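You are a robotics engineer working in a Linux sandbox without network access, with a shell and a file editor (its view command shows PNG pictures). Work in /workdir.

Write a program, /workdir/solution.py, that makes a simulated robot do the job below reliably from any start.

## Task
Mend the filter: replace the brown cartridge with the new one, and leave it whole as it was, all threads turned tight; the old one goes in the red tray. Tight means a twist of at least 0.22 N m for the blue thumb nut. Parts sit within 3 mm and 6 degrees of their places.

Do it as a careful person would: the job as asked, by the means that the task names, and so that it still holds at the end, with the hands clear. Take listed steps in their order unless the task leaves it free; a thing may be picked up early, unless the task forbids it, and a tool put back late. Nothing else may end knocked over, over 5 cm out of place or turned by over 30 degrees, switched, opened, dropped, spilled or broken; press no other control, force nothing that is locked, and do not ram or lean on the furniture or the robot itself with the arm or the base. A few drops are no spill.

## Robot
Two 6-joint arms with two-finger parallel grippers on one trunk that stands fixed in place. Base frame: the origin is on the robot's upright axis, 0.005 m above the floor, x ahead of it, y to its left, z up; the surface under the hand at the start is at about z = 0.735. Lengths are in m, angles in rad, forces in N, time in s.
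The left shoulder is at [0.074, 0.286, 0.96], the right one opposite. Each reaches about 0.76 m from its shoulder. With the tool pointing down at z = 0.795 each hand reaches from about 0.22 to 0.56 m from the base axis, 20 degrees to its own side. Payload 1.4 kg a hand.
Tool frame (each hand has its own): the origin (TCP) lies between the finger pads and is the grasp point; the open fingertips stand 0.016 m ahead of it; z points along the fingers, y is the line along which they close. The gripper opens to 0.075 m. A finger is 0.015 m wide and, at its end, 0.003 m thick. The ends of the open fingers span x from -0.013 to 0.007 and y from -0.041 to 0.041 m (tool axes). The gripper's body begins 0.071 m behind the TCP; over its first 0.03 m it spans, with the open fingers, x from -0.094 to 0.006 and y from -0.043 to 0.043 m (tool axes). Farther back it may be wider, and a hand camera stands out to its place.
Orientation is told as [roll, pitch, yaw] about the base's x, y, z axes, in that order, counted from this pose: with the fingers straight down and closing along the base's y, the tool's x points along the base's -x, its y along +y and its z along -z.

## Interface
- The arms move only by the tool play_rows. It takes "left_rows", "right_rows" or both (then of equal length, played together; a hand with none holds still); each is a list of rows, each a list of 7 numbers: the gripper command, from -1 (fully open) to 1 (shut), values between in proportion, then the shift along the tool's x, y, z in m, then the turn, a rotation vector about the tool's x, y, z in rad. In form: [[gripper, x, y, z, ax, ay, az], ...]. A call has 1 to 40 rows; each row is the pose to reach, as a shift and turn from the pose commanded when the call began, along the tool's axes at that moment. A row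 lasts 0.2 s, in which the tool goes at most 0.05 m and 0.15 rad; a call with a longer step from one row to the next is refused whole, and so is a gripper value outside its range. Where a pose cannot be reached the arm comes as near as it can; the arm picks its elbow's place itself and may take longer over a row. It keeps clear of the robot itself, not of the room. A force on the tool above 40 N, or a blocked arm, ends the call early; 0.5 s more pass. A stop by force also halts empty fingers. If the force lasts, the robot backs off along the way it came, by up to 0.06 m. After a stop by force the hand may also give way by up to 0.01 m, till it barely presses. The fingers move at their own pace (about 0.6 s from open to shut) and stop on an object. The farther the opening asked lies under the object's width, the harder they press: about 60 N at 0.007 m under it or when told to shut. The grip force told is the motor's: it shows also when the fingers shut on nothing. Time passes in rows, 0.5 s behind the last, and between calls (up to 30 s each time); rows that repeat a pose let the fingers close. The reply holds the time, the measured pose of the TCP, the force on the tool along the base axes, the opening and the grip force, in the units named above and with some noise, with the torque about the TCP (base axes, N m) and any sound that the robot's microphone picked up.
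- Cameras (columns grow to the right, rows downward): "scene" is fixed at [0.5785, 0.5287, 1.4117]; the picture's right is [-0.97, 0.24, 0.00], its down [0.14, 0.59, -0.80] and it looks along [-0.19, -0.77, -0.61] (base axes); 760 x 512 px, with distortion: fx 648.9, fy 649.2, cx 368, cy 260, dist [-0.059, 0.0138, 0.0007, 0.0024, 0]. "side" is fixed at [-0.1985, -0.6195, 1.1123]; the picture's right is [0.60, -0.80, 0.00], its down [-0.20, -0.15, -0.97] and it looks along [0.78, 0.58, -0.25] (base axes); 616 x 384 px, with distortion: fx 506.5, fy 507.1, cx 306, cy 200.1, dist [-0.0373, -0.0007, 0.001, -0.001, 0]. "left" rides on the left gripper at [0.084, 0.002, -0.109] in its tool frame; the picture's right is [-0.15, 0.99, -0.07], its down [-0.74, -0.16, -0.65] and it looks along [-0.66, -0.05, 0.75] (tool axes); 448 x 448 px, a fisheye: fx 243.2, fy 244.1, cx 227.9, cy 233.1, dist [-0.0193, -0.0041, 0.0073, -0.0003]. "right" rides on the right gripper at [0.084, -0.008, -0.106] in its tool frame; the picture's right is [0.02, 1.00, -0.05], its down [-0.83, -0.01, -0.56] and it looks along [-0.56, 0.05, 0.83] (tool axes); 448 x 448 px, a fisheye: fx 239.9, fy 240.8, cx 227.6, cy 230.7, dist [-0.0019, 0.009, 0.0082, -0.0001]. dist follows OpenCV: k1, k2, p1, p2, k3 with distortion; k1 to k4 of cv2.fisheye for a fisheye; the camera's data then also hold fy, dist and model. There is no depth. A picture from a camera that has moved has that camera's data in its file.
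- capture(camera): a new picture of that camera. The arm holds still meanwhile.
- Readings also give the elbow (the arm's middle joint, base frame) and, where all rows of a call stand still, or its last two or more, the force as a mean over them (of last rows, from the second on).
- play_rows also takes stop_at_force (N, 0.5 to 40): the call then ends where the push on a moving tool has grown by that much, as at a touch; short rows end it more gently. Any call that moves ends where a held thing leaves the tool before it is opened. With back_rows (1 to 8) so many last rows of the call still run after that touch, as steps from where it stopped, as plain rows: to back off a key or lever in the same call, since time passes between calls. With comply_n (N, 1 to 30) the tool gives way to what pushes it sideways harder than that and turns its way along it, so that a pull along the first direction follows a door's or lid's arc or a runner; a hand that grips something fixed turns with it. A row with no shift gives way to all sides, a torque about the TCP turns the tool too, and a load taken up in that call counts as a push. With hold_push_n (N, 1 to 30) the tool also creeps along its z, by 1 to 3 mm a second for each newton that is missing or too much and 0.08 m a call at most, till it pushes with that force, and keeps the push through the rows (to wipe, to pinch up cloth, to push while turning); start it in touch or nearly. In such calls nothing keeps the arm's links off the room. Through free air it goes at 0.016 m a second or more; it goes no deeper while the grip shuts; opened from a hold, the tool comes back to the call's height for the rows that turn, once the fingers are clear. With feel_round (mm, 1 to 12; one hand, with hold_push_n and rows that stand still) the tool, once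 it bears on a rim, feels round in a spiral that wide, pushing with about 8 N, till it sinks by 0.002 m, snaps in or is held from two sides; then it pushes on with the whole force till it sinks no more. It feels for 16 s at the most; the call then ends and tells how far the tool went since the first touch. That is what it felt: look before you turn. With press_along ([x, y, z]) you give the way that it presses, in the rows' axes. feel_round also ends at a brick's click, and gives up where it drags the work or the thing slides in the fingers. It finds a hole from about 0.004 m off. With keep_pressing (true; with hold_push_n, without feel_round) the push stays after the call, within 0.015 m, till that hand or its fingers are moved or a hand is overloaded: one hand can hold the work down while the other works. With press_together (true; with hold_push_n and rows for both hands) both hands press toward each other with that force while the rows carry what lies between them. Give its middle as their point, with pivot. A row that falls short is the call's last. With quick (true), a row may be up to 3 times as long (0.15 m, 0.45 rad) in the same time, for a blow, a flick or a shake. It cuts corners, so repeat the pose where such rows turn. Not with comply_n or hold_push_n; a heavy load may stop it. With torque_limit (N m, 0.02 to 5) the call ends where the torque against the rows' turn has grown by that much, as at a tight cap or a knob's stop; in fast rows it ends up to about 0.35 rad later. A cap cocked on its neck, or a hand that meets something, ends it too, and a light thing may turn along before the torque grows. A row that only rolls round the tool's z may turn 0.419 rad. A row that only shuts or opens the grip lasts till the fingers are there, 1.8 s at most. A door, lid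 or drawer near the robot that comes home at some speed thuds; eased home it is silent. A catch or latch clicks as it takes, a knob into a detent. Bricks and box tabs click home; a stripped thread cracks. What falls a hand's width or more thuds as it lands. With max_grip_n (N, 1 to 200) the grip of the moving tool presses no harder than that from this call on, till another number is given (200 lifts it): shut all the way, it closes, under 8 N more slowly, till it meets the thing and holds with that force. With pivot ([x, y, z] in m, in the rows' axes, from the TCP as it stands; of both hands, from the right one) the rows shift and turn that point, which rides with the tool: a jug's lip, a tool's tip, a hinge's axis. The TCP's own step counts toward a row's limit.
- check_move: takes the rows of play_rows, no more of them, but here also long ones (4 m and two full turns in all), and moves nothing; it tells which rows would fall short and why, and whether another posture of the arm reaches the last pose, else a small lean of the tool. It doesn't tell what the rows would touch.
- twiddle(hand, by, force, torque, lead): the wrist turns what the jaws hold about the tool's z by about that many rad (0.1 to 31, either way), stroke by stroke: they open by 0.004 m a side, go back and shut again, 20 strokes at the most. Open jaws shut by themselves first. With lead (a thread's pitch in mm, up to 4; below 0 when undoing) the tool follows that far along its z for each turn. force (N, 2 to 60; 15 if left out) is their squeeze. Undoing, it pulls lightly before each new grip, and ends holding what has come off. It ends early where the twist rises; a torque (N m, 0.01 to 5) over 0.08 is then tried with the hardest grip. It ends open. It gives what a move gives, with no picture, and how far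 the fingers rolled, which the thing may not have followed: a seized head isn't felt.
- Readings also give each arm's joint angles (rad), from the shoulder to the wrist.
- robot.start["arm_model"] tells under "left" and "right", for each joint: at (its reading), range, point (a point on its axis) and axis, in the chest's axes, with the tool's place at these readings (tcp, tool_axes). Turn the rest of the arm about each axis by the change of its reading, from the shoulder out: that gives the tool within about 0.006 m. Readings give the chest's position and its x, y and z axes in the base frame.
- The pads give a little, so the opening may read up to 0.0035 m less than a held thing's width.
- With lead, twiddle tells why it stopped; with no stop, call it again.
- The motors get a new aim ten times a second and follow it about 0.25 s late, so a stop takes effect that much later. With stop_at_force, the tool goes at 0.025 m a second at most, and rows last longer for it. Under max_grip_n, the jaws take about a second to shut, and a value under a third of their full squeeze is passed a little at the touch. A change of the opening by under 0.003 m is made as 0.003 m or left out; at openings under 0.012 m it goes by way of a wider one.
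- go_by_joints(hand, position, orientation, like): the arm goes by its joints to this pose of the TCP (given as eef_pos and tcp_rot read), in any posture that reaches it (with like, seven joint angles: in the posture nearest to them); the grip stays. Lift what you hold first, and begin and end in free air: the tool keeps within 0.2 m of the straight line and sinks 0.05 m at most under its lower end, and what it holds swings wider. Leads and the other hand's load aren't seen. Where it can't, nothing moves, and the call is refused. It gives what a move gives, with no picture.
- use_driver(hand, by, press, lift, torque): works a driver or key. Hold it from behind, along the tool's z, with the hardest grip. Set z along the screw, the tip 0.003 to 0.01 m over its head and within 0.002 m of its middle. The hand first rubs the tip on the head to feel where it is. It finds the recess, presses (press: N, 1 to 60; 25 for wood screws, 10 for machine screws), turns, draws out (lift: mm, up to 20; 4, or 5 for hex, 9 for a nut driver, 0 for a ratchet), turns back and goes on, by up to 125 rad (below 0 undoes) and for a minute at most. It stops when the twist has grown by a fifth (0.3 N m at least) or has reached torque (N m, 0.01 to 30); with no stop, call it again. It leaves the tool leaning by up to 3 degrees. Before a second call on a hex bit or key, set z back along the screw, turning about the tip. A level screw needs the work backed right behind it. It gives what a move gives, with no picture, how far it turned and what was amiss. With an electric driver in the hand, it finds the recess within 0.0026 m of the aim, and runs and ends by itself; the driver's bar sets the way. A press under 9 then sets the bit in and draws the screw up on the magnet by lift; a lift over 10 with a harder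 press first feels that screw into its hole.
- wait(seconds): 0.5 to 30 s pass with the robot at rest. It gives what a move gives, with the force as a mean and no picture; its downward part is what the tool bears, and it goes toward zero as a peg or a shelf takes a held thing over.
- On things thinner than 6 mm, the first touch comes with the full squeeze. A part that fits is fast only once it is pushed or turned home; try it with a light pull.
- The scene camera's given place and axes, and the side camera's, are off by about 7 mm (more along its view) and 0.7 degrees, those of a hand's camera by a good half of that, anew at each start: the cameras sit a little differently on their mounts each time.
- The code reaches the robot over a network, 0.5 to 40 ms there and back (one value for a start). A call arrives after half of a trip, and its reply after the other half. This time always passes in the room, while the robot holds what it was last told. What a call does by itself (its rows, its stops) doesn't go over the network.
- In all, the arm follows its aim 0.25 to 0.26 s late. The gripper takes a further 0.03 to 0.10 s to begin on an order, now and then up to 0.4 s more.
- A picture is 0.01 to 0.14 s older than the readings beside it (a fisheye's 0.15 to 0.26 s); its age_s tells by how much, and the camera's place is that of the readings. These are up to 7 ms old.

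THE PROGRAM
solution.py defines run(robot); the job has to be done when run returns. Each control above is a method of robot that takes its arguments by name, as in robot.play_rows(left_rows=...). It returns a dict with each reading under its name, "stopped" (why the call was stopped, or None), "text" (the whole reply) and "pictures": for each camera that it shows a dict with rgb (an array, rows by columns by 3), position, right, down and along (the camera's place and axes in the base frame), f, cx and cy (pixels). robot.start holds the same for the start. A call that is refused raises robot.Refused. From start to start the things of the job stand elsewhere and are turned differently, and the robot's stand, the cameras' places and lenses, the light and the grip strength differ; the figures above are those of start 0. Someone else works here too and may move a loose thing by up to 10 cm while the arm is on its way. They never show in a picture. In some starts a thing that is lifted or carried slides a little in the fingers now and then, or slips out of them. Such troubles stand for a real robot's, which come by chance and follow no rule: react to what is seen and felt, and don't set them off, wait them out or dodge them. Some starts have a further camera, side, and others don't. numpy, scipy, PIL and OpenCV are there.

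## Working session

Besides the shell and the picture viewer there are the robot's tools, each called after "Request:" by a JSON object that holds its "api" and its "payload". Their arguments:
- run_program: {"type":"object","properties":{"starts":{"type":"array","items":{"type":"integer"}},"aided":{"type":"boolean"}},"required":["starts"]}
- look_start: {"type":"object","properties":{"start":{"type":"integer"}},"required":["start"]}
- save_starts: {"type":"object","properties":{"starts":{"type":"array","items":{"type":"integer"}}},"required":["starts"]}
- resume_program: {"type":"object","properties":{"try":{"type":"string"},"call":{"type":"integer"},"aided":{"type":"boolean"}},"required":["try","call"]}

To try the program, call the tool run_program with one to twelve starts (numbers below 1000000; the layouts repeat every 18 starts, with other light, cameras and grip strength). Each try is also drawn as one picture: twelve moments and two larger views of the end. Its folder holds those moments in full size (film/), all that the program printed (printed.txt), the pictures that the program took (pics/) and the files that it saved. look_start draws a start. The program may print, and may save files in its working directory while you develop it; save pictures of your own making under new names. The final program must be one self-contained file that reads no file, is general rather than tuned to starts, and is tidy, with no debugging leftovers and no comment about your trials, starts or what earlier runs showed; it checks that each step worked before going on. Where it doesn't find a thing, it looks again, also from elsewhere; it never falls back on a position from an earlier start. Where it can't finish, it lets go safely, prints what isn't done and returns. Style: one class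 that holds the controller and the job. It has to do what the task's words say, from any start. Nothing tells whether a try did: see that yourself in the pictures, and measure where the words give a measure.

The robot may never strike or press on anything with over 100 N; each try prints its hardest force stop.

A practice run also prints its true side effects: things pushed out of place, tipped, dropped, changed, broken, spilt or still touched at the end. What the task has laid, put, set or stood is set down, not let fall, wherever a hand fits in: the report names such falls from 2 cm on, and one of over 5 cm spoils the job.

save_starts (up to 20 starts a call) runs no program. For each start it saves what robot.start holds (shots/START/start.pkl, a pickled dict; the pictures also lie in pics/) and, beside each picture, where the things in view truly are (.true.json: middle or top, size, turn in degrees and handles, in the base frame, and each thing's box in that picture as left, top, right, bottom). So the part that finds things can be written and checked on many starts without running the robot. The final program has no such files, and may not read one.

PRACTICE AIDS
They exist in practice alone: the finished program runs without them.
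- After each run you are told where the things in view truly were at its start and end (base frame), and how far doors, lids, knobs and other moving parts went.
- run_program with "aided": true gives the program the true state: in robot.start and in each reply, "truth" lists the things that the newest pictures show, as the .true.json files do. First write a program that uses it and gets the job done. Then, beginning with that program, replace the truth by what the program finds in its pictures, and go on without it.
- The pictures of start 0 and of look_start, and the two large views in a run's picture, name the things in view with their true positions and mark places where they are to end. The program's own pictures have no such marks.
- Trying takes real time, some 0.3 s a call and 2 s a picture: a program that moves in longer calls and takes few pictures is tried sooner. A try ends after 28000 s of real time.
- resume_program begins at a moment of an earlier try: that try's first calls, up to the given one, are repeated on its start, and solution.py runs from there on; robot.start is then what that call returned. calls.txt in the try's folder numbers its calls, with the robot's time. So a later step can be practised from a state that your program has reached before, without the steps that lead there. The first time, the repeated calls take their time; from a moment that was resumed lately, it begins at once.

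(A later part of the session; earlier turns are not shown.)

```bash
cd /workdir; ls; ls dev runs; cat solution.py; cat dev/base.py dev/kin.py dev/vis.py
```

```text
dev
pics
runs
shots
solution.py
start0
dev:
a1.py
a2.py
a3.py
a4.py
a5.py
base.py
fit.py
kin.py
mont.py
poses.pkl
vis.py

runs:
003_start1
004_start1
005_start1
006_start1
007_start1
008_start0
008_start11
008_start2
008_start4
008_start5
008_start7
import pickle, time
import numpy as np, cv2
from scipy.spatial.transform import Rotation as Rot
np.set_printoptions(precision=4, suppress=True, linewidth=160)
DOWN = np.diag([-1., 1., -1.])
def rv(v): return Rot.from_rotvec(v).as_matrix()
def lg(R): return Rot.from_matrix(R).as_rotvec()
def ori(yaw, lean=0.): return rv([0,0,yaw]) @ rv([0,-lean,0]) @ DOWN
class B:
    def __init__(s, robot):
        s.r = robot; s.last = robot.start; s.log = [('start', {}, robot.start)]
        s.grip = {'left': -1., 'right': -1.}
        s.truth = {}
        s.upd(robot.start)
    def upd(s, rep):
        t = rep.get('truth')
        if t:
            for x in (t['things'] if isinstance(t, dict) else t): s.truth[x['name']] = x
    def call(s, name, **kw):
        t = time.time()
        rep = getattr(s.r, name)(**kw)
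        s.log.append((name, kw, rep))
        if 'left_eef_pos' in rep: s.last = rep
        s.upd(rep)
        s.dt = time.time() - t
        return rep
    def pose(s, h):
        return np.array(s.last[h+'_eef_pos']), Rot.from_euler('xyz', s.last[h+'_tcp_rot']).as_matrix() @ DOWN
    def step(s, h, dp, dr=(0,0,0), v=0.03, w=0.12, hold=0, **kw):
        p, R = s.pose(h)
        d = R.T @ np.array(dp, float); a = R.T @ np.array(dr, float)
        n = int(max(1, np.ceil(np.linalg.norm(d)/v), np.ceil(np.linalg.norm(a)/w)))
        rows = [[s.grip[h], *(d*k/n), *(a*k/n)] for k in range(1, n+1)]
        rows += [rows[-1]]*hold
        return s.call('play_rows', **{h+'_rows': [[float(x) for x in r] for r in rows]}, **kw)
    def move(s, h, P, Q, it=1, **kw):
        for i in range(it):
            p, R = s.pose(h)
            rep = s.step(h, P-p, lg(Q@R.T), **kw)
            p, R = s.pose(h)
            print(' move', h, 'err mm', (p-P)*1000, 'deg', np.degrees(lg(R@Q.T)), 'F', rep[h+'_force'], rep['stopped'], 't', rep['time_s'], 'real %.2f' % s.dt, list(rep.get('pictures', {})))
        return rep
    def cap(s, c):
        return s.call('capture', camera=c)['pictures'][c]
    def save(s):
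        pickle.dump(s.log, open('log.pkl', 'wb'))
def show(b, *names):
    for n in names:
        for k,t in b.truth.items():
            if n in k: print('   ', k, t['centre'], t['yaw'], t['tilt'], t['foot_top_z'])
def brief(rep, h='left'):
    skip = ('text','truth','pictures','chest position','chest axes')
    o = 'right' if h=='left' else 'left'
    print({k:v for k,v in rep.items() if k not in skip and not k.startswith(o) and 'elbow' not in k})
FOOT = {'left': np.array([0.06,0.3,0.96]), 'right': np.array([0.06,-0.3,0.96])}
def ik(h, p, R):
    W = p + R@[-0.044,0,-0.1663] - FOOT[h]
    az = np.arctan2(W[1], W[0]); A = rv([0,0,-az])@R; z = A[:,2]
    pitch = np.arctan2(z[0], z[2]) % (2*np.pi); side = np.arcsin(z[1])
    r = np.hypot(W[0],W[1]) - 0.02 - 0.074*np.sin(pitch); hh = W[2] - 0.074*np.cos(pitch)
    d = np.hypot(r,hh); a,b = 0.264,0.2522
    el = np.arccos(np.clip((d*d-a*a-b*b)/(2*a*b),-1,1))
    sh = np.arctan2(r,hh) - np.arctan2(b*np.sin(el), a+b*np.cos(el))
    roll = np.arctan2(-A[1,0], A[1,1])
    q = np.array([az, sh, el+0.2402, pitch-sh-el-0.2402, side, roll])
    margin = min(el-0.3, 1.536-abs(q[3]), 2.06-abs(roll), 3.05-q[2])
    if el==0: margin -= d-a-b
    return q, margin
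def run(robot):
    b = B(robot)
    try:
        n = np.array(b.truth['blue thumb nut']['centre']); T = b.truth['white filter base']['foot_top_z'][0]
        c = np.array(b.truth['new cartridge']['centre'])
        h = min(FOOT, key=lambda h: np.linalg.norm(n-FOOT[h])); o = 'left' if h=='right' else 'right'
        sg = 1 if o=='left' else -1
        b.move(o, np.array([0.27, 0.42*sg, 1.0]), ori(0.5*sg, 0.1))
        az = np.arctan2(*(n-FOOT[h])[1::-1])
        rng = np.random.default_rng(int(n[0]*1e4))
        b.move(h, b.pose(h)[0], ori(az,0.2))
        for g in (1,0,-1):
            b.grip[h]=g; b.step(h,(0,0,0)); b.cap(h)
        k = 0
        while k < 26:
            low = k >= 20
            p = n + rng.uniform(-1,1,3)*([0.03,0.03,0] if k<10 else [0.15,0.2,0] if not low else [0.25,0.35,0]); p[2] = T + rng.uniform(0.215,0.28)
            a = np.arctan2(*(p-FOOT[h])[1::-1])
            Q = ori(a+rng.uniform(-1.2,1.2), rng.uniform(0,0.7))
            if ik(h,p,Q)[1] < 0.1 or p[0]>0.57: continue
            pl = np.array([*p[:2],T+0.08])
            if low:
                mid = pl + Q@[-0.03,0,-0.06]; cam = pl + Q@[0.084,0,-0.11]
                if min(np.linalg.norm((x-n)[:2]) for x in (mid,cam))<0.21 or min(np.linalg.norm((x-c)[:2]) for x in (mid,cam))<0.1 or cam[0]<0.21 or p[0]>0.5 or ik(h,pl,Q)[1]<0.1: continue
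                v = n-[0,0,0.08]-cam
                if (v/np.linalg.norm(v))@(Q@[-0.6,0,0.8])<0.6: continue
            b.move(h,p,Q)
            if low: b.move(h,pl,Q)
            b.cap(h)
            if low: b.move(h,p,Q)
            if k%6==0: b.cap('scene')
            k += 1
    finally:
        b.save()
import pickle, time
import numpy as np, cv2
from scipy.spatial.transform import Rotation as Rot
np.set_printoptions(precision=4, suppress=True, linewidth=160)
DOWN = np.diag([-1., 1., -1.])
def rv(v): return Rot.from_rotvec(v).as_matrix()
def lg(R): return Rot.from_matrix(R).as_rotvec()
def ori(yaw, lean=0.): return rv([0,0,yaw]) @ rv([0,-lean,0]) @ DOWN
class B:
    def __init__(s, robot):
        s.r = robot; s.last = robot.start; s.log = [('start', {}, robot.start)]
        s.grip = {'left': -1., 'right': -1.}
        s.truth = {}
        s.upd(robot.start)
    def upd(s, rep):
        t = rep.get('truth')
        if t:
            for x in (t['things'] if isinstance(t, dict) else t): s.truth[x['name']] = x
    def call(s, name, **kw):
        t = time.time()
        rep = getattr(s.r, name)(**kw)
        s.log.append((name, kw, rep))
        if 'left_eef_pos' in rep: s.last = rep
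        s.upd(rep)
        s.dt = time.time() - t
        return rep
    def pose(s, h):
        return np.array(s.last[h+'_eef_pos']), Rot.from_euler('xyz', s.last[h+'_tcp_rot']).as_matrix() @ DOWN
    def step(s, h, dp, dr=(0,0,0), v=0.03, w=0.12, hold=0, **kw):
        p, R = s.pose(h)
        d = R.T @ np.array(dp, float); a = R.T @ np.array(dr, float)
        n = int(max(1, np.ceil(np.linalg.norm(d)/v), np.ceil(np.linalg.norm(a)/w)))
        rows = [[s.grip[h], *(d*k/n), *(a*k/n)] for k in range(1, n+1)]
        rows += [rows[-1]]*hold
        return s.call('play_rows', **{h+'_rows': [[float(x) for x in r] for r in rows]}, **kw)
    def move(s, h, P, Q, it=1, **kw):
        for i in range(it):
            p, R = s.pose(h)
            rep = s.step(h, P-p, lg(Q@R.T), **kw)
            p, R = s.pose(h)
            print(' move', h, 'err mm', (p-P)*1000, 'deg', np.degrees(lg(R@Q.T)), 'F', rep[h+'_force'], rep['stopped'], 't', rep['time_s'], 'real %.2f' % s.dt, list(rep.get('pictures', {})))
        return rep
    def cap(s, c):
        return s.call('capture', camera=c)['pictures'][c]
    def save(s):
        pickle.dump(s.log, open('log.pkl', 'wb'))
def show(b, *names):
    for n in names:
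        for k,t in b.truth.items():
            if n in k: print('   ', k, t['centre'], t['yaw'], t['tilt'], t['foot_top_z'])
def brief(rep, h='left'):
    skip = ('text','truth','pictures','chest position','chest axes')
    o = 'right' if h=='left' else 'left'
    print({k:v for k,v in rep.items() if k not in skip and not k.startswith(o) and 'elbow' not in k})
FOOT = {'left': np.array([0.06,0.3,0.96]), 'right': np.array([0.06,-0.3,0.96])}
def ik(h, p, R):
    W = p + R@[-0.044,0,-0.1663] - FOOT[h]
    az = np.arctan2(W[1], W[0]); A = rv([0,0,-az])@R; z = A[:,2]
    pitch = np.arctan2(z[0], z[2]) % (2*np.pi); side = np.arcsin(z[1])
    r = np.hypot(W[0],W[1]) - 0.02 - 0.074*np.sin(pitch); hh = W[2] - 0.074*np.cos(pitch)
    d = np.hypot(r,hh); a,b = 0.264,0.2522
    el = np.arccos(np.clip((d*d-a*a-b*b)/(2*a*b),-1,1))
    sh = np.arctan2(r,hh) - np.arctan2(b*np.sin(el), a+b*np.cos(el))
    roll = np.arctan2(-A[1,0], A[1,1])
    q = np.array([az, sh, el+0.2402, pitch-sh-el-0.2402, side, roll])
    margin = min(el-0.3, 1.536-abs(q[3]), 2.06-abs(roll), 3.05-q[2])
    if el==0: margin -= d-a-b
    return q, margin
import sys; sys.path.insert(0,'/workdir/dev')
from base import *
from scipy.ndimage import map_coordinates
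from scipy.optimize import least_squares
class Cam:
    def __init__(s, p):
        s.d = p; s.rgb = p['rgb']; s.p = np.array(p['position'], float)
        u,_,vt = np.linalg.svd(np.array([p['right'], p['down'], p['along']], float).T); s.R = u@vt
        s.f = np.array([p['f'], p.get('fy', p['f'])]); s.c = np.array([p['cx'], p['cy']]); s.k = np.array(p['dist']); s.fish = p['model']=='fisheye'
    def pc(s, X):
        X = np.asarray(X, float); k = s.k
        if s.fish:
            r = np.hypot(X[...,0], X[...,1])+1e-12; t = np.arctan2(r, X[...,2]); t2 = t*t
            g = t*(1+t2*(k[0]+t2*(k[1]+t2*(k[2]+t2*k[3]))))/r
            return X[...,:2]*g[...,None]*s.f+s.c
        x = X[...,0]/X[...,2]; y = X[...,1]/X[...,2]; r2 = x*x+y*y
        g = 1+r2*(k[0]+r2*(k[1]+r2*k[4]))
        return np.stack([x*g+2*k[2]*x*y+k[3]*(r2+2*x*x), y*g+k[2]*(r2+2*y*y)+2*k[3]*x*y], -1)*s.f+s.c
    def pr(s, X): return s.pc((np.asarray(X)-s.p)@s.R)
    def rayc(s, uv):
        uv = np.asarray(uv, float)
        if s.fish:
            m = (uv-s.c)/s.f; td = np.linalg.norm(m, axis=-1)+1e-12; t = td.copy(); k = s.k
            for _ in range(8): t2=t*t; t = td/(1+t2*(k[0]+t2*(k[1]+t2*(k[2]+t2*k[3]))))
            return np.concatenate([m*(np.sin(t)/td)[...,None], np.cos(t)[...,None]], -1)
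        K = np.array([[s.f[0],0,s.c[0]],[0,s.f[1],s.c[1]],[0,0,1]])
        m = cv2.undistortPoints(uv.reshape(-1,1,2), K, s.k).reshape(uv.shape)
        d = np.concatenate([m, np.ones_like(m[...,:1])], -1); return d/np.linalg.norm(d,axis=-1,keepdims=True)
    def ray(s, uv): return s.rayc(uv)@s.R.T
def circ(c, r, n=90):
    a = np.linspace(0, 2*np.pi, n, endpoint=False)
    return np.asarray(c)+r*np.stack([np.cos(a), np.sin(a), 0*a], -1)
class Draw:
    def __init__(s, rgb, box, sc):
        s.b = box; s.sc = sc
        s.im = cv2.resize(np.ascontiguousarray(rgb[box[1]:box[3], box[0]:box[2], ::-1]), None, fx=sc, fy=sc, interpolation=cv2.INTER_CUBIC)
    def pts(s, uv, col=(0,255,0), r=1):
        for u in np.reshape(uv,(-1,2)):
            q = (u-s.b[:2]+0.5)*s.sc-0.5
            if np.all(np.abs(q)<1e4): cv2.circle(s.im, (int(q[0]*16), int(q[1]*16)), int(r*16), col, -1, cv2.LINE_AA, 4)
def tile(ims, cols, out):
    H=max(a.shape[0] for a in ims); W=max(a.shape[1] for a in ims)
    ims=[np.pad(a,((0,H-a.shape[0]),(0,W-a.shape[1]),(0,0))) for a in ims]
    while len(ims)%cols: ims.append(ims[0]*0)
    cv2.imwrite(out,np.vstack([np.hstack(ims[i:i+cols]) for i in range(0,len(ims),cols)]))
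def shots(path, cam=None):
    out=[]; last=None
    for name,kw,rep in pickle.load(open(path+'/log.pkl','rb')):
        if 'left_eef_pos' in rep: last=rep
        for c,p in rep.get('pictures',{}).items():
            if cam in (None,c): out.append((Cam(p), last, rep.get('truth')))
    return out
def tool(rep,h): return np.array(rep[h+'_eef_pos']), Rot.from_euler('xyz', rep[h+'_tcp_rot']).as_matrix() @ DOWN
```

```bash
cd /workdir; cat dev/fit.py dev/a4.py dev/a5.py dev/mont.py
```

```text
from vis import *
WHITE,BLUE,ORANGE,BROWN,BLACK,CLEAR,STEEL=range(7)
TINT=np.array([[-0.6,0,1.3],[-1,0,0.7],[1,-1.2,0],[0.3,-0.8,-0.4],[-0.5,-0.3,-0.2],[-0.7,-0.3,1.6],[0,0,0]])
def solids(D,name,z=0,turn=0):
    if name=='base': S=[(WHITE,0,0,D['bR'],0,D['bR'],D['bh']),(WHITE,0,0,D['bR'],D['bh'],0.056,0.026)]
    if name in('new','old'): S=[(WHITE if name=='new' else BROWN,0,0,D['cR'],0,D['cR'],0.084),(WHITE if name=='new' else BROWN,0,0,D['cR'],0.084,D['cR']-0.001,0.085),(BLACK,0,0,D['cr'],0.085,D['cr'],0.0851)]
    if name=='plate': S=[(ORANGE,0,0,D['pR'],D['p0'],D['pR'],D['ph']),(ORANGE,0,0,D['pr'],D['ph'],D['pr'],0.0155)]
    if name=='washer': S=[(BLACK,0,0,D['wR'],D['w0'],D['wR'],0.01-D['w0'])]
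    if name=='flask': S=[(CLEAR,0,0,D['fR'],0,D['fR'],D['fh']),(CLEAR,0,0,D['fR'],D['fh'],D['fr'],0.108)]
    if name=='nut':
        S=[(BLUE,0,0,D['nr'],0,D['nr'],D['n0']),(BLUE,0,0,D['nR'],D['n0'],D['nR'],D['n1'])]
        S+=[(BLUE,D['nc']*np.cos(a),D['nc']*np.sin(a),D['nl'],D['n0'],D['nl'],D['n1']) for a in turn+np.arange(6)*np.pi/3]
    S=np.array(S,float); S[:,[4,6]]+=z
    return S
def cast(S,o,d):
    _,cx,cy,r0,z0,r1,z1=S.T
    dx,dy,dz=(d[:,i,None] for i in range(3)); dz=np.where(np.abs(dz)<1e-9,1e-9,dz)
    ta,tb=(z0-o[2])/dz,(z1-o[2])/dz; ta,tb=np.minimum(ta,tb),np.maximum(ta,tb)
    k=(r1-r0)/(z1-z0); r=r0+k*(o[2]-z0); x,y=o[0]-cx,o[1]-cy
    A=dx*dx+dy*dy-(k*dz)**2; B=x*dx+y*dy-r*k*dz; C=x*x+y*y-r*r
    disc=B*B-A*C; t=(-B-np.sqrt(np.maximum(disc,0)))/A
    return np.where((A*ta+2*B)*ta+C<=0,ta,np.where((disc>0)&(t>=ta)&(t<=tb),t,np.inf))
def rawpts(S,o,cnt):
    P=[];T=[];K=[]
    for i,(_,cx,cy,r0,z0,r1,z1) in enumerate(S):
        n,m=cnt[i]; a=np.arange(n)*2*np.pi/n
        for r,z in((r0,z0),(r1,z1)):
            P.append(np.c_[cx+r*np.cos(a),cy+r*np.sin(a),z+0*a]); T.append(np.c_[-np.sin(a),np.cos(a),0*a])
        c=np.arccos(np.clip((r0+(r1-r0)/(z1-z0)*(o[2]-z0))/np.hypot(o[0]-cx,o[1]-cy),-1,1))
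        for b in np.arctan2(o[1]-cy,o[0]-cx)+np.array([c,-c]):
            A=np.array([cx+r0*np.cos(b),cy+r0*np.sin(b),z0]); B=np.array([cx+r1*np.cos(b),cy+r1*np.sin(b),z1])
            P.append(A+(np.arange(m)[:,None]+.5)/max(m,1)*(B-A)); T.append(np.tile(B-A,(m,1)))
        K+=[i]*(2*n+2*m)
    return np.vstack(P),np.vstack(T),np.array(K)
def outline(S,o,f):
    px=np.linalg.norm(o-np.c_[S[:,1:3],S[:,6]],axis=1)/f
    cnt=[(int(np.clip(2*np.pi*s[3]/p/2,10,90)),int((s[6]-s[4])/p/4)) for s,p in zip(S,px)]
    P,T,K=rawpts(S,o,cnt)
    v=P-o; N=np.cross(v,T); N*=(np.linalg.norm(v,axis=1)/f/np.linalg.norm(N,axis=1))[:,None]
    a,b=cast(S,o,v+0.15*N),cast(S,o,v-0.15*N); i=np.arange(len(P))
    ha,hb=np.isfinite(a[i,K]),np.isfinite(b[i,K])
    lab=lambda t:np.where(np.isfinite(t.min(1)),S[t.argmin(1),0],-1)
    la,lb=lab(a),lab(b); own=S[K,0]
    keep=np.where(ha,~hb&(la==own)&(lb!=own),hb&(lb==own)&(la!=own))
    N[ha]*=-1
    return P[keep],N[keep],own[keep].astype(int),(cnt,keep)
def samp(img,uv):
    u=uv.reshape(uv.shape[0],-1,2).astype(np.float32)
    return cv2.remap(img,u[...,0],u[...,1],cv2.INTER_LINEAR,borderMode=cv2.BORDER_REPLICATE).reshape(uv.shape[:-1]+img.shape[2:])
def edges(img,uv,n,w,L):
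    s=np.arange(-L-1,L+1.01,0.25)
    prof=samp(img,uv[:,None]+s[None,:,None]*n[:,None])
    g=prof[:,:-8]-prof[:,8:]; s=s[4:-4]
    r=np.einsum('ijk,ik->ij',g,w)
    if L<=2: r=np.sqrt(np.maximum(r,0)*np.abs(g).sum(2)/2)
    j=np.clip((r*(1-0.3*(s/L)**2 if L>2 else 1)).argmax(1),0,len(s)-1); i=np.arange(len(uv)); top=r[i,j]
    wt=np.maximum(r-0.6*top[:,None],0)*(np.abs(s-s[j][:,None])<1.6)+1e-9
    return (wt*s).sum(1)/wt.sum(1), np.where((j>0)&(j<len(s)-1),top,0)
D0=dict(bR=0.0651,bh=0.0165,cR=0.0215,cr=0.0093,pR=0.0215,p0=0.0005,ph=0.004,pr=0.011,wR=0.014,w0=0.0005,fR=0.0285,fh=0.102,fr=0.023,nr=0.008,nR=0.0125,n0=0.0142,n1=0.0255,nc=0.0121,nl=0.0049)
def handmask(c,rep,h,grow=4):
    p,R=tool(rep,h); w=rep[h+'_gripper_width']/2; m=np.zeros(c.rgb.shape[:2],np.uint8)
    hulls=[[(x,s*(w+y),z) for x,y,z in [(0.004,0,0.016),(0.004,0.004,0.016),(-0.006,0,0.016),(0.005,0,-0.06),(0.005,0.028,-0.06),(-0.09,0,-0.06),(-0.09,0.028,-0.06),(0.005,0.022,-0.035)]] for s in(1,-1)]
    hulls.append([(x,y,z) for x in(0.006,-0.094) for y in(-.06,.06) for z in(-0.058,-0.1)])
    for H in hulls: cv2.fillConvexPoly(m,cv2.convexHull(c.pr(p+np.array(H)@R.T).astype(np.int32)),1)
    m[380:]=1; m|=(c.rgb.max(2)<8)
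    m[:2]=m[-2:]=1; m[:,:2]=m[:,-2:]=1
    return cv2.dilate(m,cv2.getStructuringElement(cv2.MORPH_ELLIPSE,(2*grow+1,)*2)).astype(np.float32)
def unit(v): return v/np.linalg.norm(v,axis=-1,keepdims=True)
def stack(D,turn): return np.vstack([solids(D,'base'),solids(D,'old',0.026)[:2],solids(D,'plate',0.111),solids(D,'washer',0.134),solids(D,'nut',D['nz'],turn)])
from fit import *
import glob
runs=sorted(glob.glob('runs/008_*'))
V=[];G=[]
for ri,r in enumerate(runs):
    log=pickle.load(open(r+'/log.pkl','rb')); T={t['name']:t for t in log[0][2]['truth']}
    h='right' if r.endswith('start0') else 'left'; z=T['white filter base']['foot_top_z'][0]
    n=T['blue thumb nut']
    G.append(dict(o=np.array([*n['centre'][:2],z]),c=np.array([*T['new cartridge']['centre'][:2],z]),turn=np.radians(n['yaw']),nz=0.144+((n['yaw']-T['white filter base']['yaw'])%360)/360*0.001+(0.001 if r.endswith('start5') else 0)))
    for c,rep,_ in shots(r,h)[3:]:
        V.append(dict(c=c,rep=rep,h=h,ri=ri,p0=c.p.copy(),R0=c.R.copy(),m=handmask(c,rep,h,8),img=cv2.GaussianBlur(c.rgb.astype(np.float32),(0,0),0.6)))
D=dict(D0)
def scene(v,D,g): return [(stack({**D,'nz':g['nz']},g['turn']),g['o']),(solids(D,'new'),g['c'])]
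def model(v):
    c=v['c'];P=[];N=[];L=[];v['sel']=[];ok=[];ob=[]
    for k,(S,o) in enumerate(scene(v,D,G[v['ri']])):
        p,n,l,sel=outline(S,c.p-o,c.f[0]); v['sel'].append(sel)
        o0=G[v['ri']]['o']
        hid=np.isfinite(cast(np.array([[0,0,0,0.031,0.026,0.031,0.134],[0,0,0,0.02,0.134,0.02,0.17]]),c.p-o0,p+o-c.p).min(1))&((l==WHITE)|(k==1))
        P.append(p+o);N.append(n);L.append(l);ok.append(~hid&(l!=BROWN));ob.append(l*0+k)
    P=np.vstack(P);N=np.vstack(N);L=np.concatenate(L);uv=c.pr(P);n=unit(c.pr(P+N)-uv)
    v['ob']=np.concatenate(ob)
    return P,uv,n,L,np.concatenate(ok)&(samp(v['m'],uv)<0.1)
def jac(c,P,n):
    X=(P-c.p)@c.R; u=c.pc(X); J=[]
    for e in np.eye(3): J.append(((c.pc(X-1e-5*e)-u)*n).sum(1)/1e-5)
    for e in np.eye(3): J.append(((c.pc(X-1e-5*np.cross(e,X))-u)*n).sum(1)/1e-5)
    return np.array(J).T
def upd(c,x): c.p=c.p+c.R@x[:3]; c.R=c.R@rv(x[3:])
W0=np.diag([1/0.02**2]*3+[1/0.08**2]*3)
def prior(v): c=v['c']; return np.r_[c.R.T@(v['p0']-c.p),lg(c.R.T@v['R0'])]
def wts(d,s,ok,L): return ok*np.clip(s/20,0,1)**2/(1+(d/(0.25*L))**2)**2/0.3**2/(L/2)**2
for v in V:
    c=v['c']
    for rr in (30,):
        P,uv,n,L,ok=model(v); ok&=v['ob']==0
        if ok.sum()<20: v['bad']=1; break
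        g=np.mgrid[-rr:rr+1,-rr:rr+1].reshape(2,-1).T
        q=uv[ok][:,None]+g; 
        r=np.einsum('ijk,ik->ij',samp(v['img'],q-2*n[ok][:,None])-samp(v['img'],q+2*n[ok][:,None]),TINT[L[ok]])
        sh=g[np.clip(r,-10,50).sum(0).argmax()]; m=uv[ok].mean(0)
        c.R=c.R@rv(np.cross(c.rayc(m+sh),c.rayc(m)))
    if v.get('bad'): continue
    for Lp in(10,10,6,6,4,4,2,2,2):
        P,uv,n,L,ok=model(v); d,s=edges(v['img'],uv,n,TINT[L],Lp); J=jac(c,P,n); x=np.zeros(6)
        for it in range(4):
            w=wts(d-J@x,s,ok,Lp); x=np.linalg.solve(J.T@(J*w[:,None])+W0,J.T@(w*d)+W0@prior(v))
        upd(c,x)
    good=ok&(np.abs(d)<1)&(s>8)
    if good.sum()<0.6*ok.sum() or good.sum()<60: v['bad']=1
V=[v for v in V if not v.get('bad')]; print(len(V))
keys=['bR','bh','cR','cr','pR','p0','ph','w0','wR','nr','nR','n0','n1','nc','nl']
for rnd in range(8):
    nk=len(keys); NN=nk+3*len(G); H=np.eye(NN)/0.003**2; b=np.zeros(NN); back=[]; R=[]
    for i in range(len(G)): H[nk+3*i+2,nk+3*i+2]=1/0.02**2; H[nk+3*i,nk+3*i]=H[nk+3*i+1,nk+3*i+1]=1/0.0003**2
    for v in V:
        c=v['c']; g=G[v['ri']]; P,uv,n,L,ok=model(v); d,s=edges(v['img'],uv,n,TINT[L],2); J=jac(c,P,n); w=wts(d,s,ok,2)
        def pts(D,g): return (c.pr(np.vstack([rawpts(S,c.p-o,sel[0])[0][sel[1]]+o for (S,o),sel in zip(scene(v,D,g),v['sel'])]))*n).sum(1)
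        u=pts(D,g); K=np.zeros((len(d),NN))
        for i,k in enumerate(keys): K[:,i]=(pts({**D,k:D[k]+1e-5},g)-u)/1e-5
        for i in range(2): K[:,nk+3*v['ri']+i]=(pts(D,{**g,'c':g['c']+1e-5*np.eye(3)[i]})-u)/1e-5
        K[:,nk+3*v['ri']+2]=(pts(D,{**g,'turn':g['turn']+1e-4})-u)/1e-4
        A=np.linalg.inv(J.T@(J*w[:,None])+W0); Bm=J.T@(K*w[:,None]); e=J.T@(w*d)+W0@prior(v)
        H+=K.T@(K*w[:,None])-Bm.T@A@Bm; b+=K.T@(w*d)-Bm.T@A@e; back.append((A,Bm,e)); R.append(np.c_[L,d][ok&(s>8)]); v['cov']=A
    y=np.linalg.solve(H,b)
    for v,(A,Bm,e) in zip(V,back): upd(v['c'],A@(e-Bm@y))
    for i,k in enumerate(keys): D[k]+=y[i]
    for i,g in enumerate(G): g['c'][:2]+=y[nk+3*i:nk+3*i+2]; g['turn']+=y[nk+3*i+2]
    R=np.vstack(R); print({k:round(float(D[k])*1000,2) for k in keys},[round(float(np.median(np.abs(R[R[:,0]==l,1]))),2) for l in(WHITE,BLUE,ORANGE,BLACK)])
pickle.dump(([dict(ri=v['ri'],h=v['h'],rep={k:x for k,x in v['rep'].items() if k!='pictures'},p0=v['p0'],R0=v['R0'],p=v['c'].p,R=v['c'].R,cov=v['cov']) for v in V],G),open('dev/poses.pkl','wb'))
ims=[]
for v in V[2::14][:12]:
    P,uv,n,L,ok=model(v); m=np.clip(uv[v['ob']==0].mean(0).astype(int),80,368); d=Draw(v['c'].rgb,(m[0]-80,m[1]-80,m[0]+80,m[1]+80),3); d.pts(uv[ok]); ims.append(d.im)
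tile(ims,4,'pics/a.png')
from fit import *
exec(open('dev/kin.py').read())
V,G=pickle.load(open('dev/poses.pkl','rb'))
def joints(h,p,R):
    q,_=ik(h,p,R); Z=rv([0,0,q[0]]); y=Z[:,1]; d=lambda a:Z@[np.sin(a),0,np.cos(a)]
    P1=FOOT[h]+Z@[0.02,0,0]; P2=P1+0.264*d(q[1]); P3=P2+0.2522*d(q[1]+q[2]-0.2402); pit=q[1:4].sum(); W=P3+0.074*d(pit)
    return q,np.array([FOOT[h],P1,P2,P3,W,W]),np.array([[0,0,1],y,y,y,d(pit-np.pi/2),R[:,2]])
def torq(P,A,R):
    com=[(1,1.2,(P[1]+P[2])/2),(2,1.0,(P[2]+P[3])/2),(3,0.45,P[4]+0.03*A[4]),(4,0.4,P[4]+0.03*R[:,2]),(5,0.7,P[4]+0.08*R[:,2]+0.008*R[:,0])]
    return np.array([sum(np.cross(c-P[j],[0,0,-9.81*m])@A[j] for k,m,c in com if k>=j) for j in range(6)])
if __name__=='__main__':
  for ri in range(len(G)):
    VV=[v for v in V if v['ri']==ri]; print('run',ri,len(VV))
    rows=[]
    for v in VV:
        p,R=tool(v['rep'],v['h']); q,P,A=joints(v['h'],p,R); tau=torq(P,A,R)
        dR=v['R']@v['R0'].T; e=np.r_[v['p']-v['p0'],lg(dR)]
        if ri in(0,3): print(np.round((v['p']+dR@(p-v['p0'])-p)*1000,1),np.round(np.degrees(e[3:]),2),q.round(2),tau.round(1))
        J=np.vstack([np.cross(A,v['p0']-P).T,A.T]); Bd=np.kron(np.eye(2),R); Bc=np.kron(np.eye(2),v['R'])
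        C=Bc@v['cov']@Bc.T*2+np.diag([0.0003**2]*3+[0.001**2]*3)
        rows.append((J,tau,Bd,e,np.linalg.inv(np.linalg.cholesky(C)),q,p-v['p0']))
    for name in('off','off+sag'):
        F=[np.hstack([J,Bd,np.eye(6)[:,:3]]+([(J*tau)[:,1:]] if name!='off' else [])) for J,tau,Bd,*_ in rows]
        sg=np.r_[[0.03]*6,[0.003]*3,[0.006]*3,[0.0005]*3,[0.005,0.005,0.03,0.03,0.03]][:F[0].shape[1]]
        A=np.vstack([r[4]@f for r,f in zip(rows,F)]+[np.diag(1/sg)]); b=np.concatenate([r[4]@r[3] for r in rows]+[0*sg])
        x=np.linalg.lstsq(A,b,rcond=None)[0]; res=np.array([r[3]-f@x for r,f in zip(rows,F)])
        tcp=res[:,:3]+np.cross(res[:,3:],[r[6] for r in rows])
        print(name,'chi %.2f'%np.sqrt(np.mean((A@x-b)**2)),'res mm',(np.median(abs(tcp),0)*1480).round(2),'deg',np.degrees(np.median(abs(res[:,3:]),0)*1.48).round(2),'off',np.degrees(x[:6]).round(2),'cam',(x[6:9]*1000).round(1),np.degrees(x[9:12]).round(2),'sag',np.degrees(x[15:]).round(2))
import sys, cv2, numpy as np, os
# mont.py out cols scale crop(x0,y0,x1,y1 or -) files...
out, cols, sc, crop = sys.argv[1], int(sys.argv[2]), float(sys.argv[3]), sys.argv[4]
ims=[]
for f in sys.argv[5:]:
    a=cv2.imread(f)
    if crop!='-':
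        x0,y0,x1,y1=map(int,crop.split(',')); a=a[y0:y1,x0:x1]
    a=cv2.resize(a,None,fx=sc,fy=sc,interpolation=cv2.INTER_CUBIC if sc>1 else cv2.INTER_AREA)
    cv2.putText(a,os.path.basename(f)[:-4],(3,14),0,0.5,(0,255,255),1)
    ims.append(a)
H=max(a.shape[0] for a in ims); W=max(a.shape[1] for a in ims)
ims=[np.pad(a,((0,H-a.shape[0]),(0,W-a.shape[1]),(0,0))) for a in ims]
while len(ims)%cols: ims.append(ims[0]*0)
cv2.imwrite(out,np.vstack([np.hstack(ims[i:i+cols]) for i in range(0,len(ims),cols)]))
```

View /workdir/start0/pics/000_scene.png

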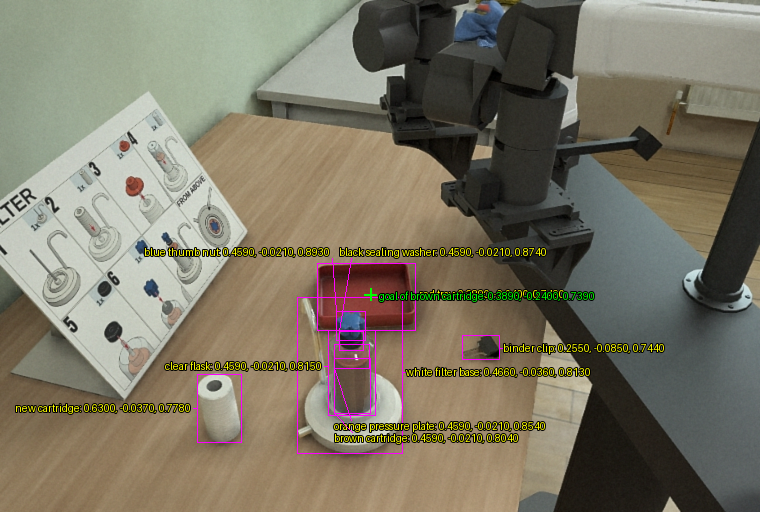

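```bash
cd /workdir; ls shots/0 shots/0/pics runs/007_start1 ; ls runs/007_start1/pics | grep png | tr '\n' ' '; python3 dev/mont.py pics/m.png 4 0.5 - $(for i in $(seq 0 17); do echo shots/$i/pics/*scene.png; done); python3 - <<'E'
import json,glob,numpy as np
for i in range(18):
    T={}
    for f in glob.glob(f'shots/{i}/pics/*.true.json'):
        d=json.load(open(f)); d=d['things'] if isinstance(d,dict) else d
        for t in d: T[t['name']]=t
    g=lambda n:(np.round(T[n]['centre'][:2],3).tolist(),round(T[n]['yaw'])) if n in T else None
    print(i,'nut',g('blue thumb nut'),'base',g('white filter base')[1],'new',g('new cartridge')[0],'tray',g('red tray'),'clip',g('binder clip'),[ (k,g(k)) for k in T if 'leaf' in k or 'card' in k], T['white filter base']['foot_top_z'][0])
print(T.keys())
E
```

```text
runs/007_start1:
calls.txt
film
film.png
log.pkl
pics
printed.txt
solution.py

shots/0:
pics
start.pkl

shots/0/pics:
000_left.json
000_left.png
000_left.true.json
000_right.json
000_right.png
000_right.true.json
000_scene.json
000_scene.png
000_scene.true.json
000_side.json
000_side.png
000_side.true.json
073_scene.png 075_left.png 080_left.png 083_left.png 093_left.png 096_left.png 098_left.png 102_left.png 103_right.png 105_left.png 110_left.png 113_left.png 115_left.png 116_right.png 119_left.png 121_left.png 123_left.png 124_scene.png 125_right.png 127_left.png 130_left.png 139_left.png 141_left.png 144_left.png 147_left.png 148_right.png 150_left.png 155_left.png 158_left.png 160_left.png 161_right.png 163_left.png 166_left.png 168_left.png 170_left.png 172_left.png 173_scene.png 174_right.png 176_left.png 179_left.png 188_left.png 190_left.png 192_left.png 196_left.png 197_right.png 199_left.png 203_left.png 206_left.png 209_left.png 210_right.png 212_left.png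 214_left.png 216_left.png 217_scene.png 218_right.png 220_left.png 223_left.png 232_left.png 234_left.png 236_left.png 239_left.png 240_right.png 242_left.png 247_left.png 250_left.png 252_left.png 253_right.png 255_left.png 257_left.png 259_left.png 262_left.png 264_left.png 265_scene.png 266_right.png 268_left.png 271_left.png 281_left.png 283_left.png 285_left.png 288_left.png 289_right.png 291_left.png 295_left.png 296_scene.png 297_side.png 0 nut ([0.459, -0.021], -18) base -116 new [0.63, -0.037] tray ([0.389, -0.24], 79) clip ([0.255, -0.085], -87) [] 0.735
1 nut ([0.369, 0.224], 134) base -77 new [0.407, 0.353] tray ([0.502, -0.17], -93) clip ([0.21, 0.104], -48) [] 0.738
2 nut ([0.435, 0.362], -47) base -47 new [0.424, 0.575] tray ([0.525, 0.159], 41) clip ([0.216, 0.202], 158) [] 0.73
3 nut ([0.526, 0.311], -131) base -131 new [0.508, 0.426] tray ([0.525, -0.111], -104) clip ([0.181, 0.247], -72) [] 0.733
4 nut ([0.454, 0.206], 154) base 16 new [0.535, 0.464] tray ([0.514, -0.124], -83) clip ([0.169, 0.195], -60) [('leaflet', ([0.71, 0.196], -84))] 0.739
5 nut ([0.555, 0.258], -116) base -57 new [0.526, 0.53] tray ([0.518, 0.052], 75) clip ([0.262, 0.211], -93) [] 0.737
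6 nut ([0.403, 0.112], -104) base -104 new [0.563, 0.327] tray ([0.48, -0.12], -90) clip ([0.272, 0.281], -72) [] 0.732
7 nut ([0.515, 0.347], -115) base -115 new [0.349, 0.531] tray ([0.506, -0.071], -76) clip ([0.163, 0.195], -15) [] 0.73
8 nut ([0.435, 0.307], -115) base -137 new [0.696, 0.281] tray ([0.502, -0.007], -137) clip ([0.233, 0.182], -108) [] 0.745
9 nut ([0.458, 0.131], -117) base -117 new [0.589, 0.207] tray ([0.554, -0.248], -110) clip ([0.308, 0.078], -43) [] 0.742
10 nut ([0.426, 0.221], -144) base -87 new [0.479, 0.42] tray ([0.485, -0.154], -92) clip ([0.194, 0.102], -110) [] 0.736
11 nut ([0.514, 0.19], 94) base -157 new [0.348, 0.213] tray ([0.553, -0.051], -88) clip ([0.275, 0.283], -79) [] 0.745
12 nut ([0.462, 0.34], 71) base -120 new [0.562, 0.144] tray ([0.466, -0.189], -77) clip None [] 0.736
13 nut ([0.475, 0.219], 124) base -23 new [0.501, 0.426] tray ([0.489, -0.186], -107) clip ([0.258, 0.129], -40) [] 0.731
14 nut ([0.467, -0.059], -108) base -108 new [0.644, -0.12] tray ([0.333, -0.501], -142) clip ([0.304, -0.059], -62) [] 0.732
15 nut ([0.426, 0.18], -94) base -94 new [0.606, 0.346] tray ([0.596, -0.157], -74) clip ([0.266, 0.108], -50) [] 0.734
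16 nut ([0.445, 0.184], -49) base -75 new [0.409, 0.416] tray ([0.546, -0.155], -99) clip ([0.264, 0.268], -79) [] 0.743
17 nut ([0.43, 0.447], 2) base -129 new [0.45, 0.591] tray None clip ([0.211, 0.193], -77) [] 0.734
dict_keys(['white filter base', 'new cartridge', 'orange pressure plate', 'clear flask', 'black sealing washer', 'blue thumb nut', 'brown cartridge', 'scrap', 'binder clip'])
```

View /workdir/pics/m.png

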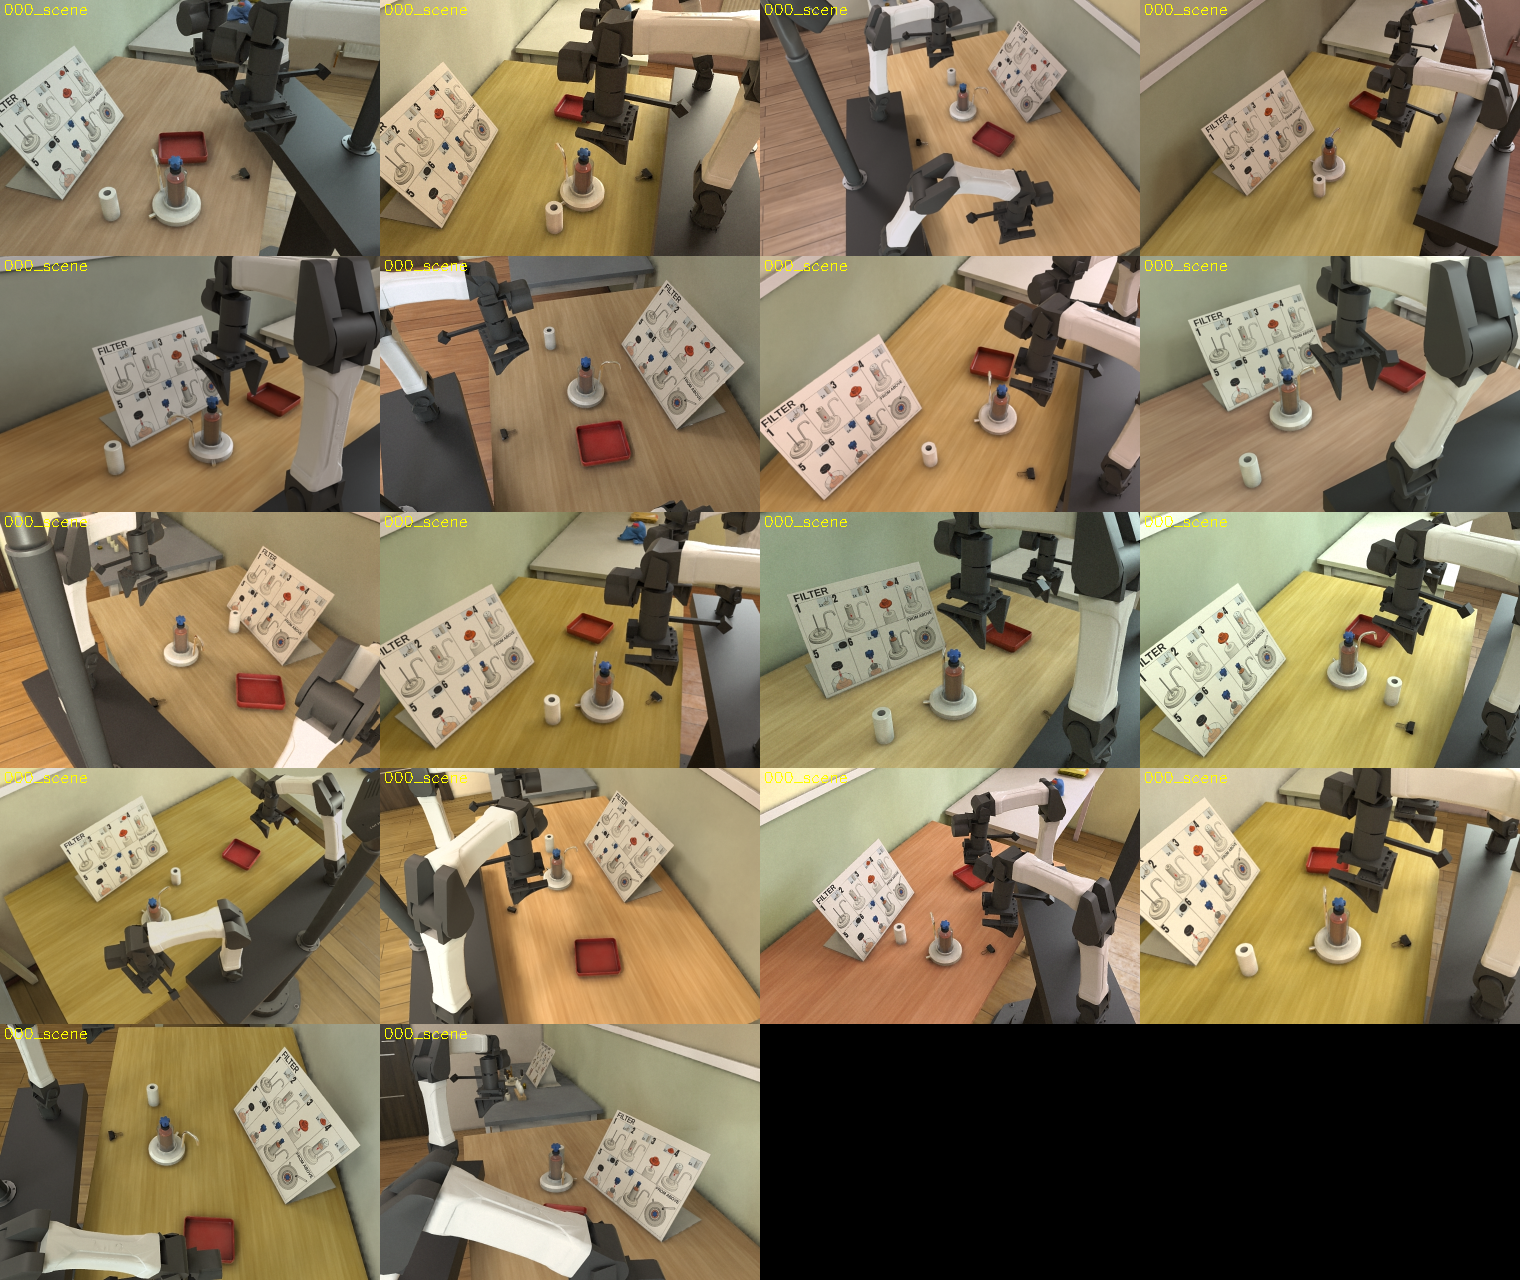

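```bash
cd /workdir; python3 dev/mont.py pics/m.png 8 0.75 100,60,360,400 $(ls runs/007_start1/pics/*_left.png | head -32);  python3 dev/mont.py pics/m2.png 8 0.75 100,60,360,400 $(ls runs/007_start1/pics/*_left.png | tail -n +33)
```

```text
(no output)
```

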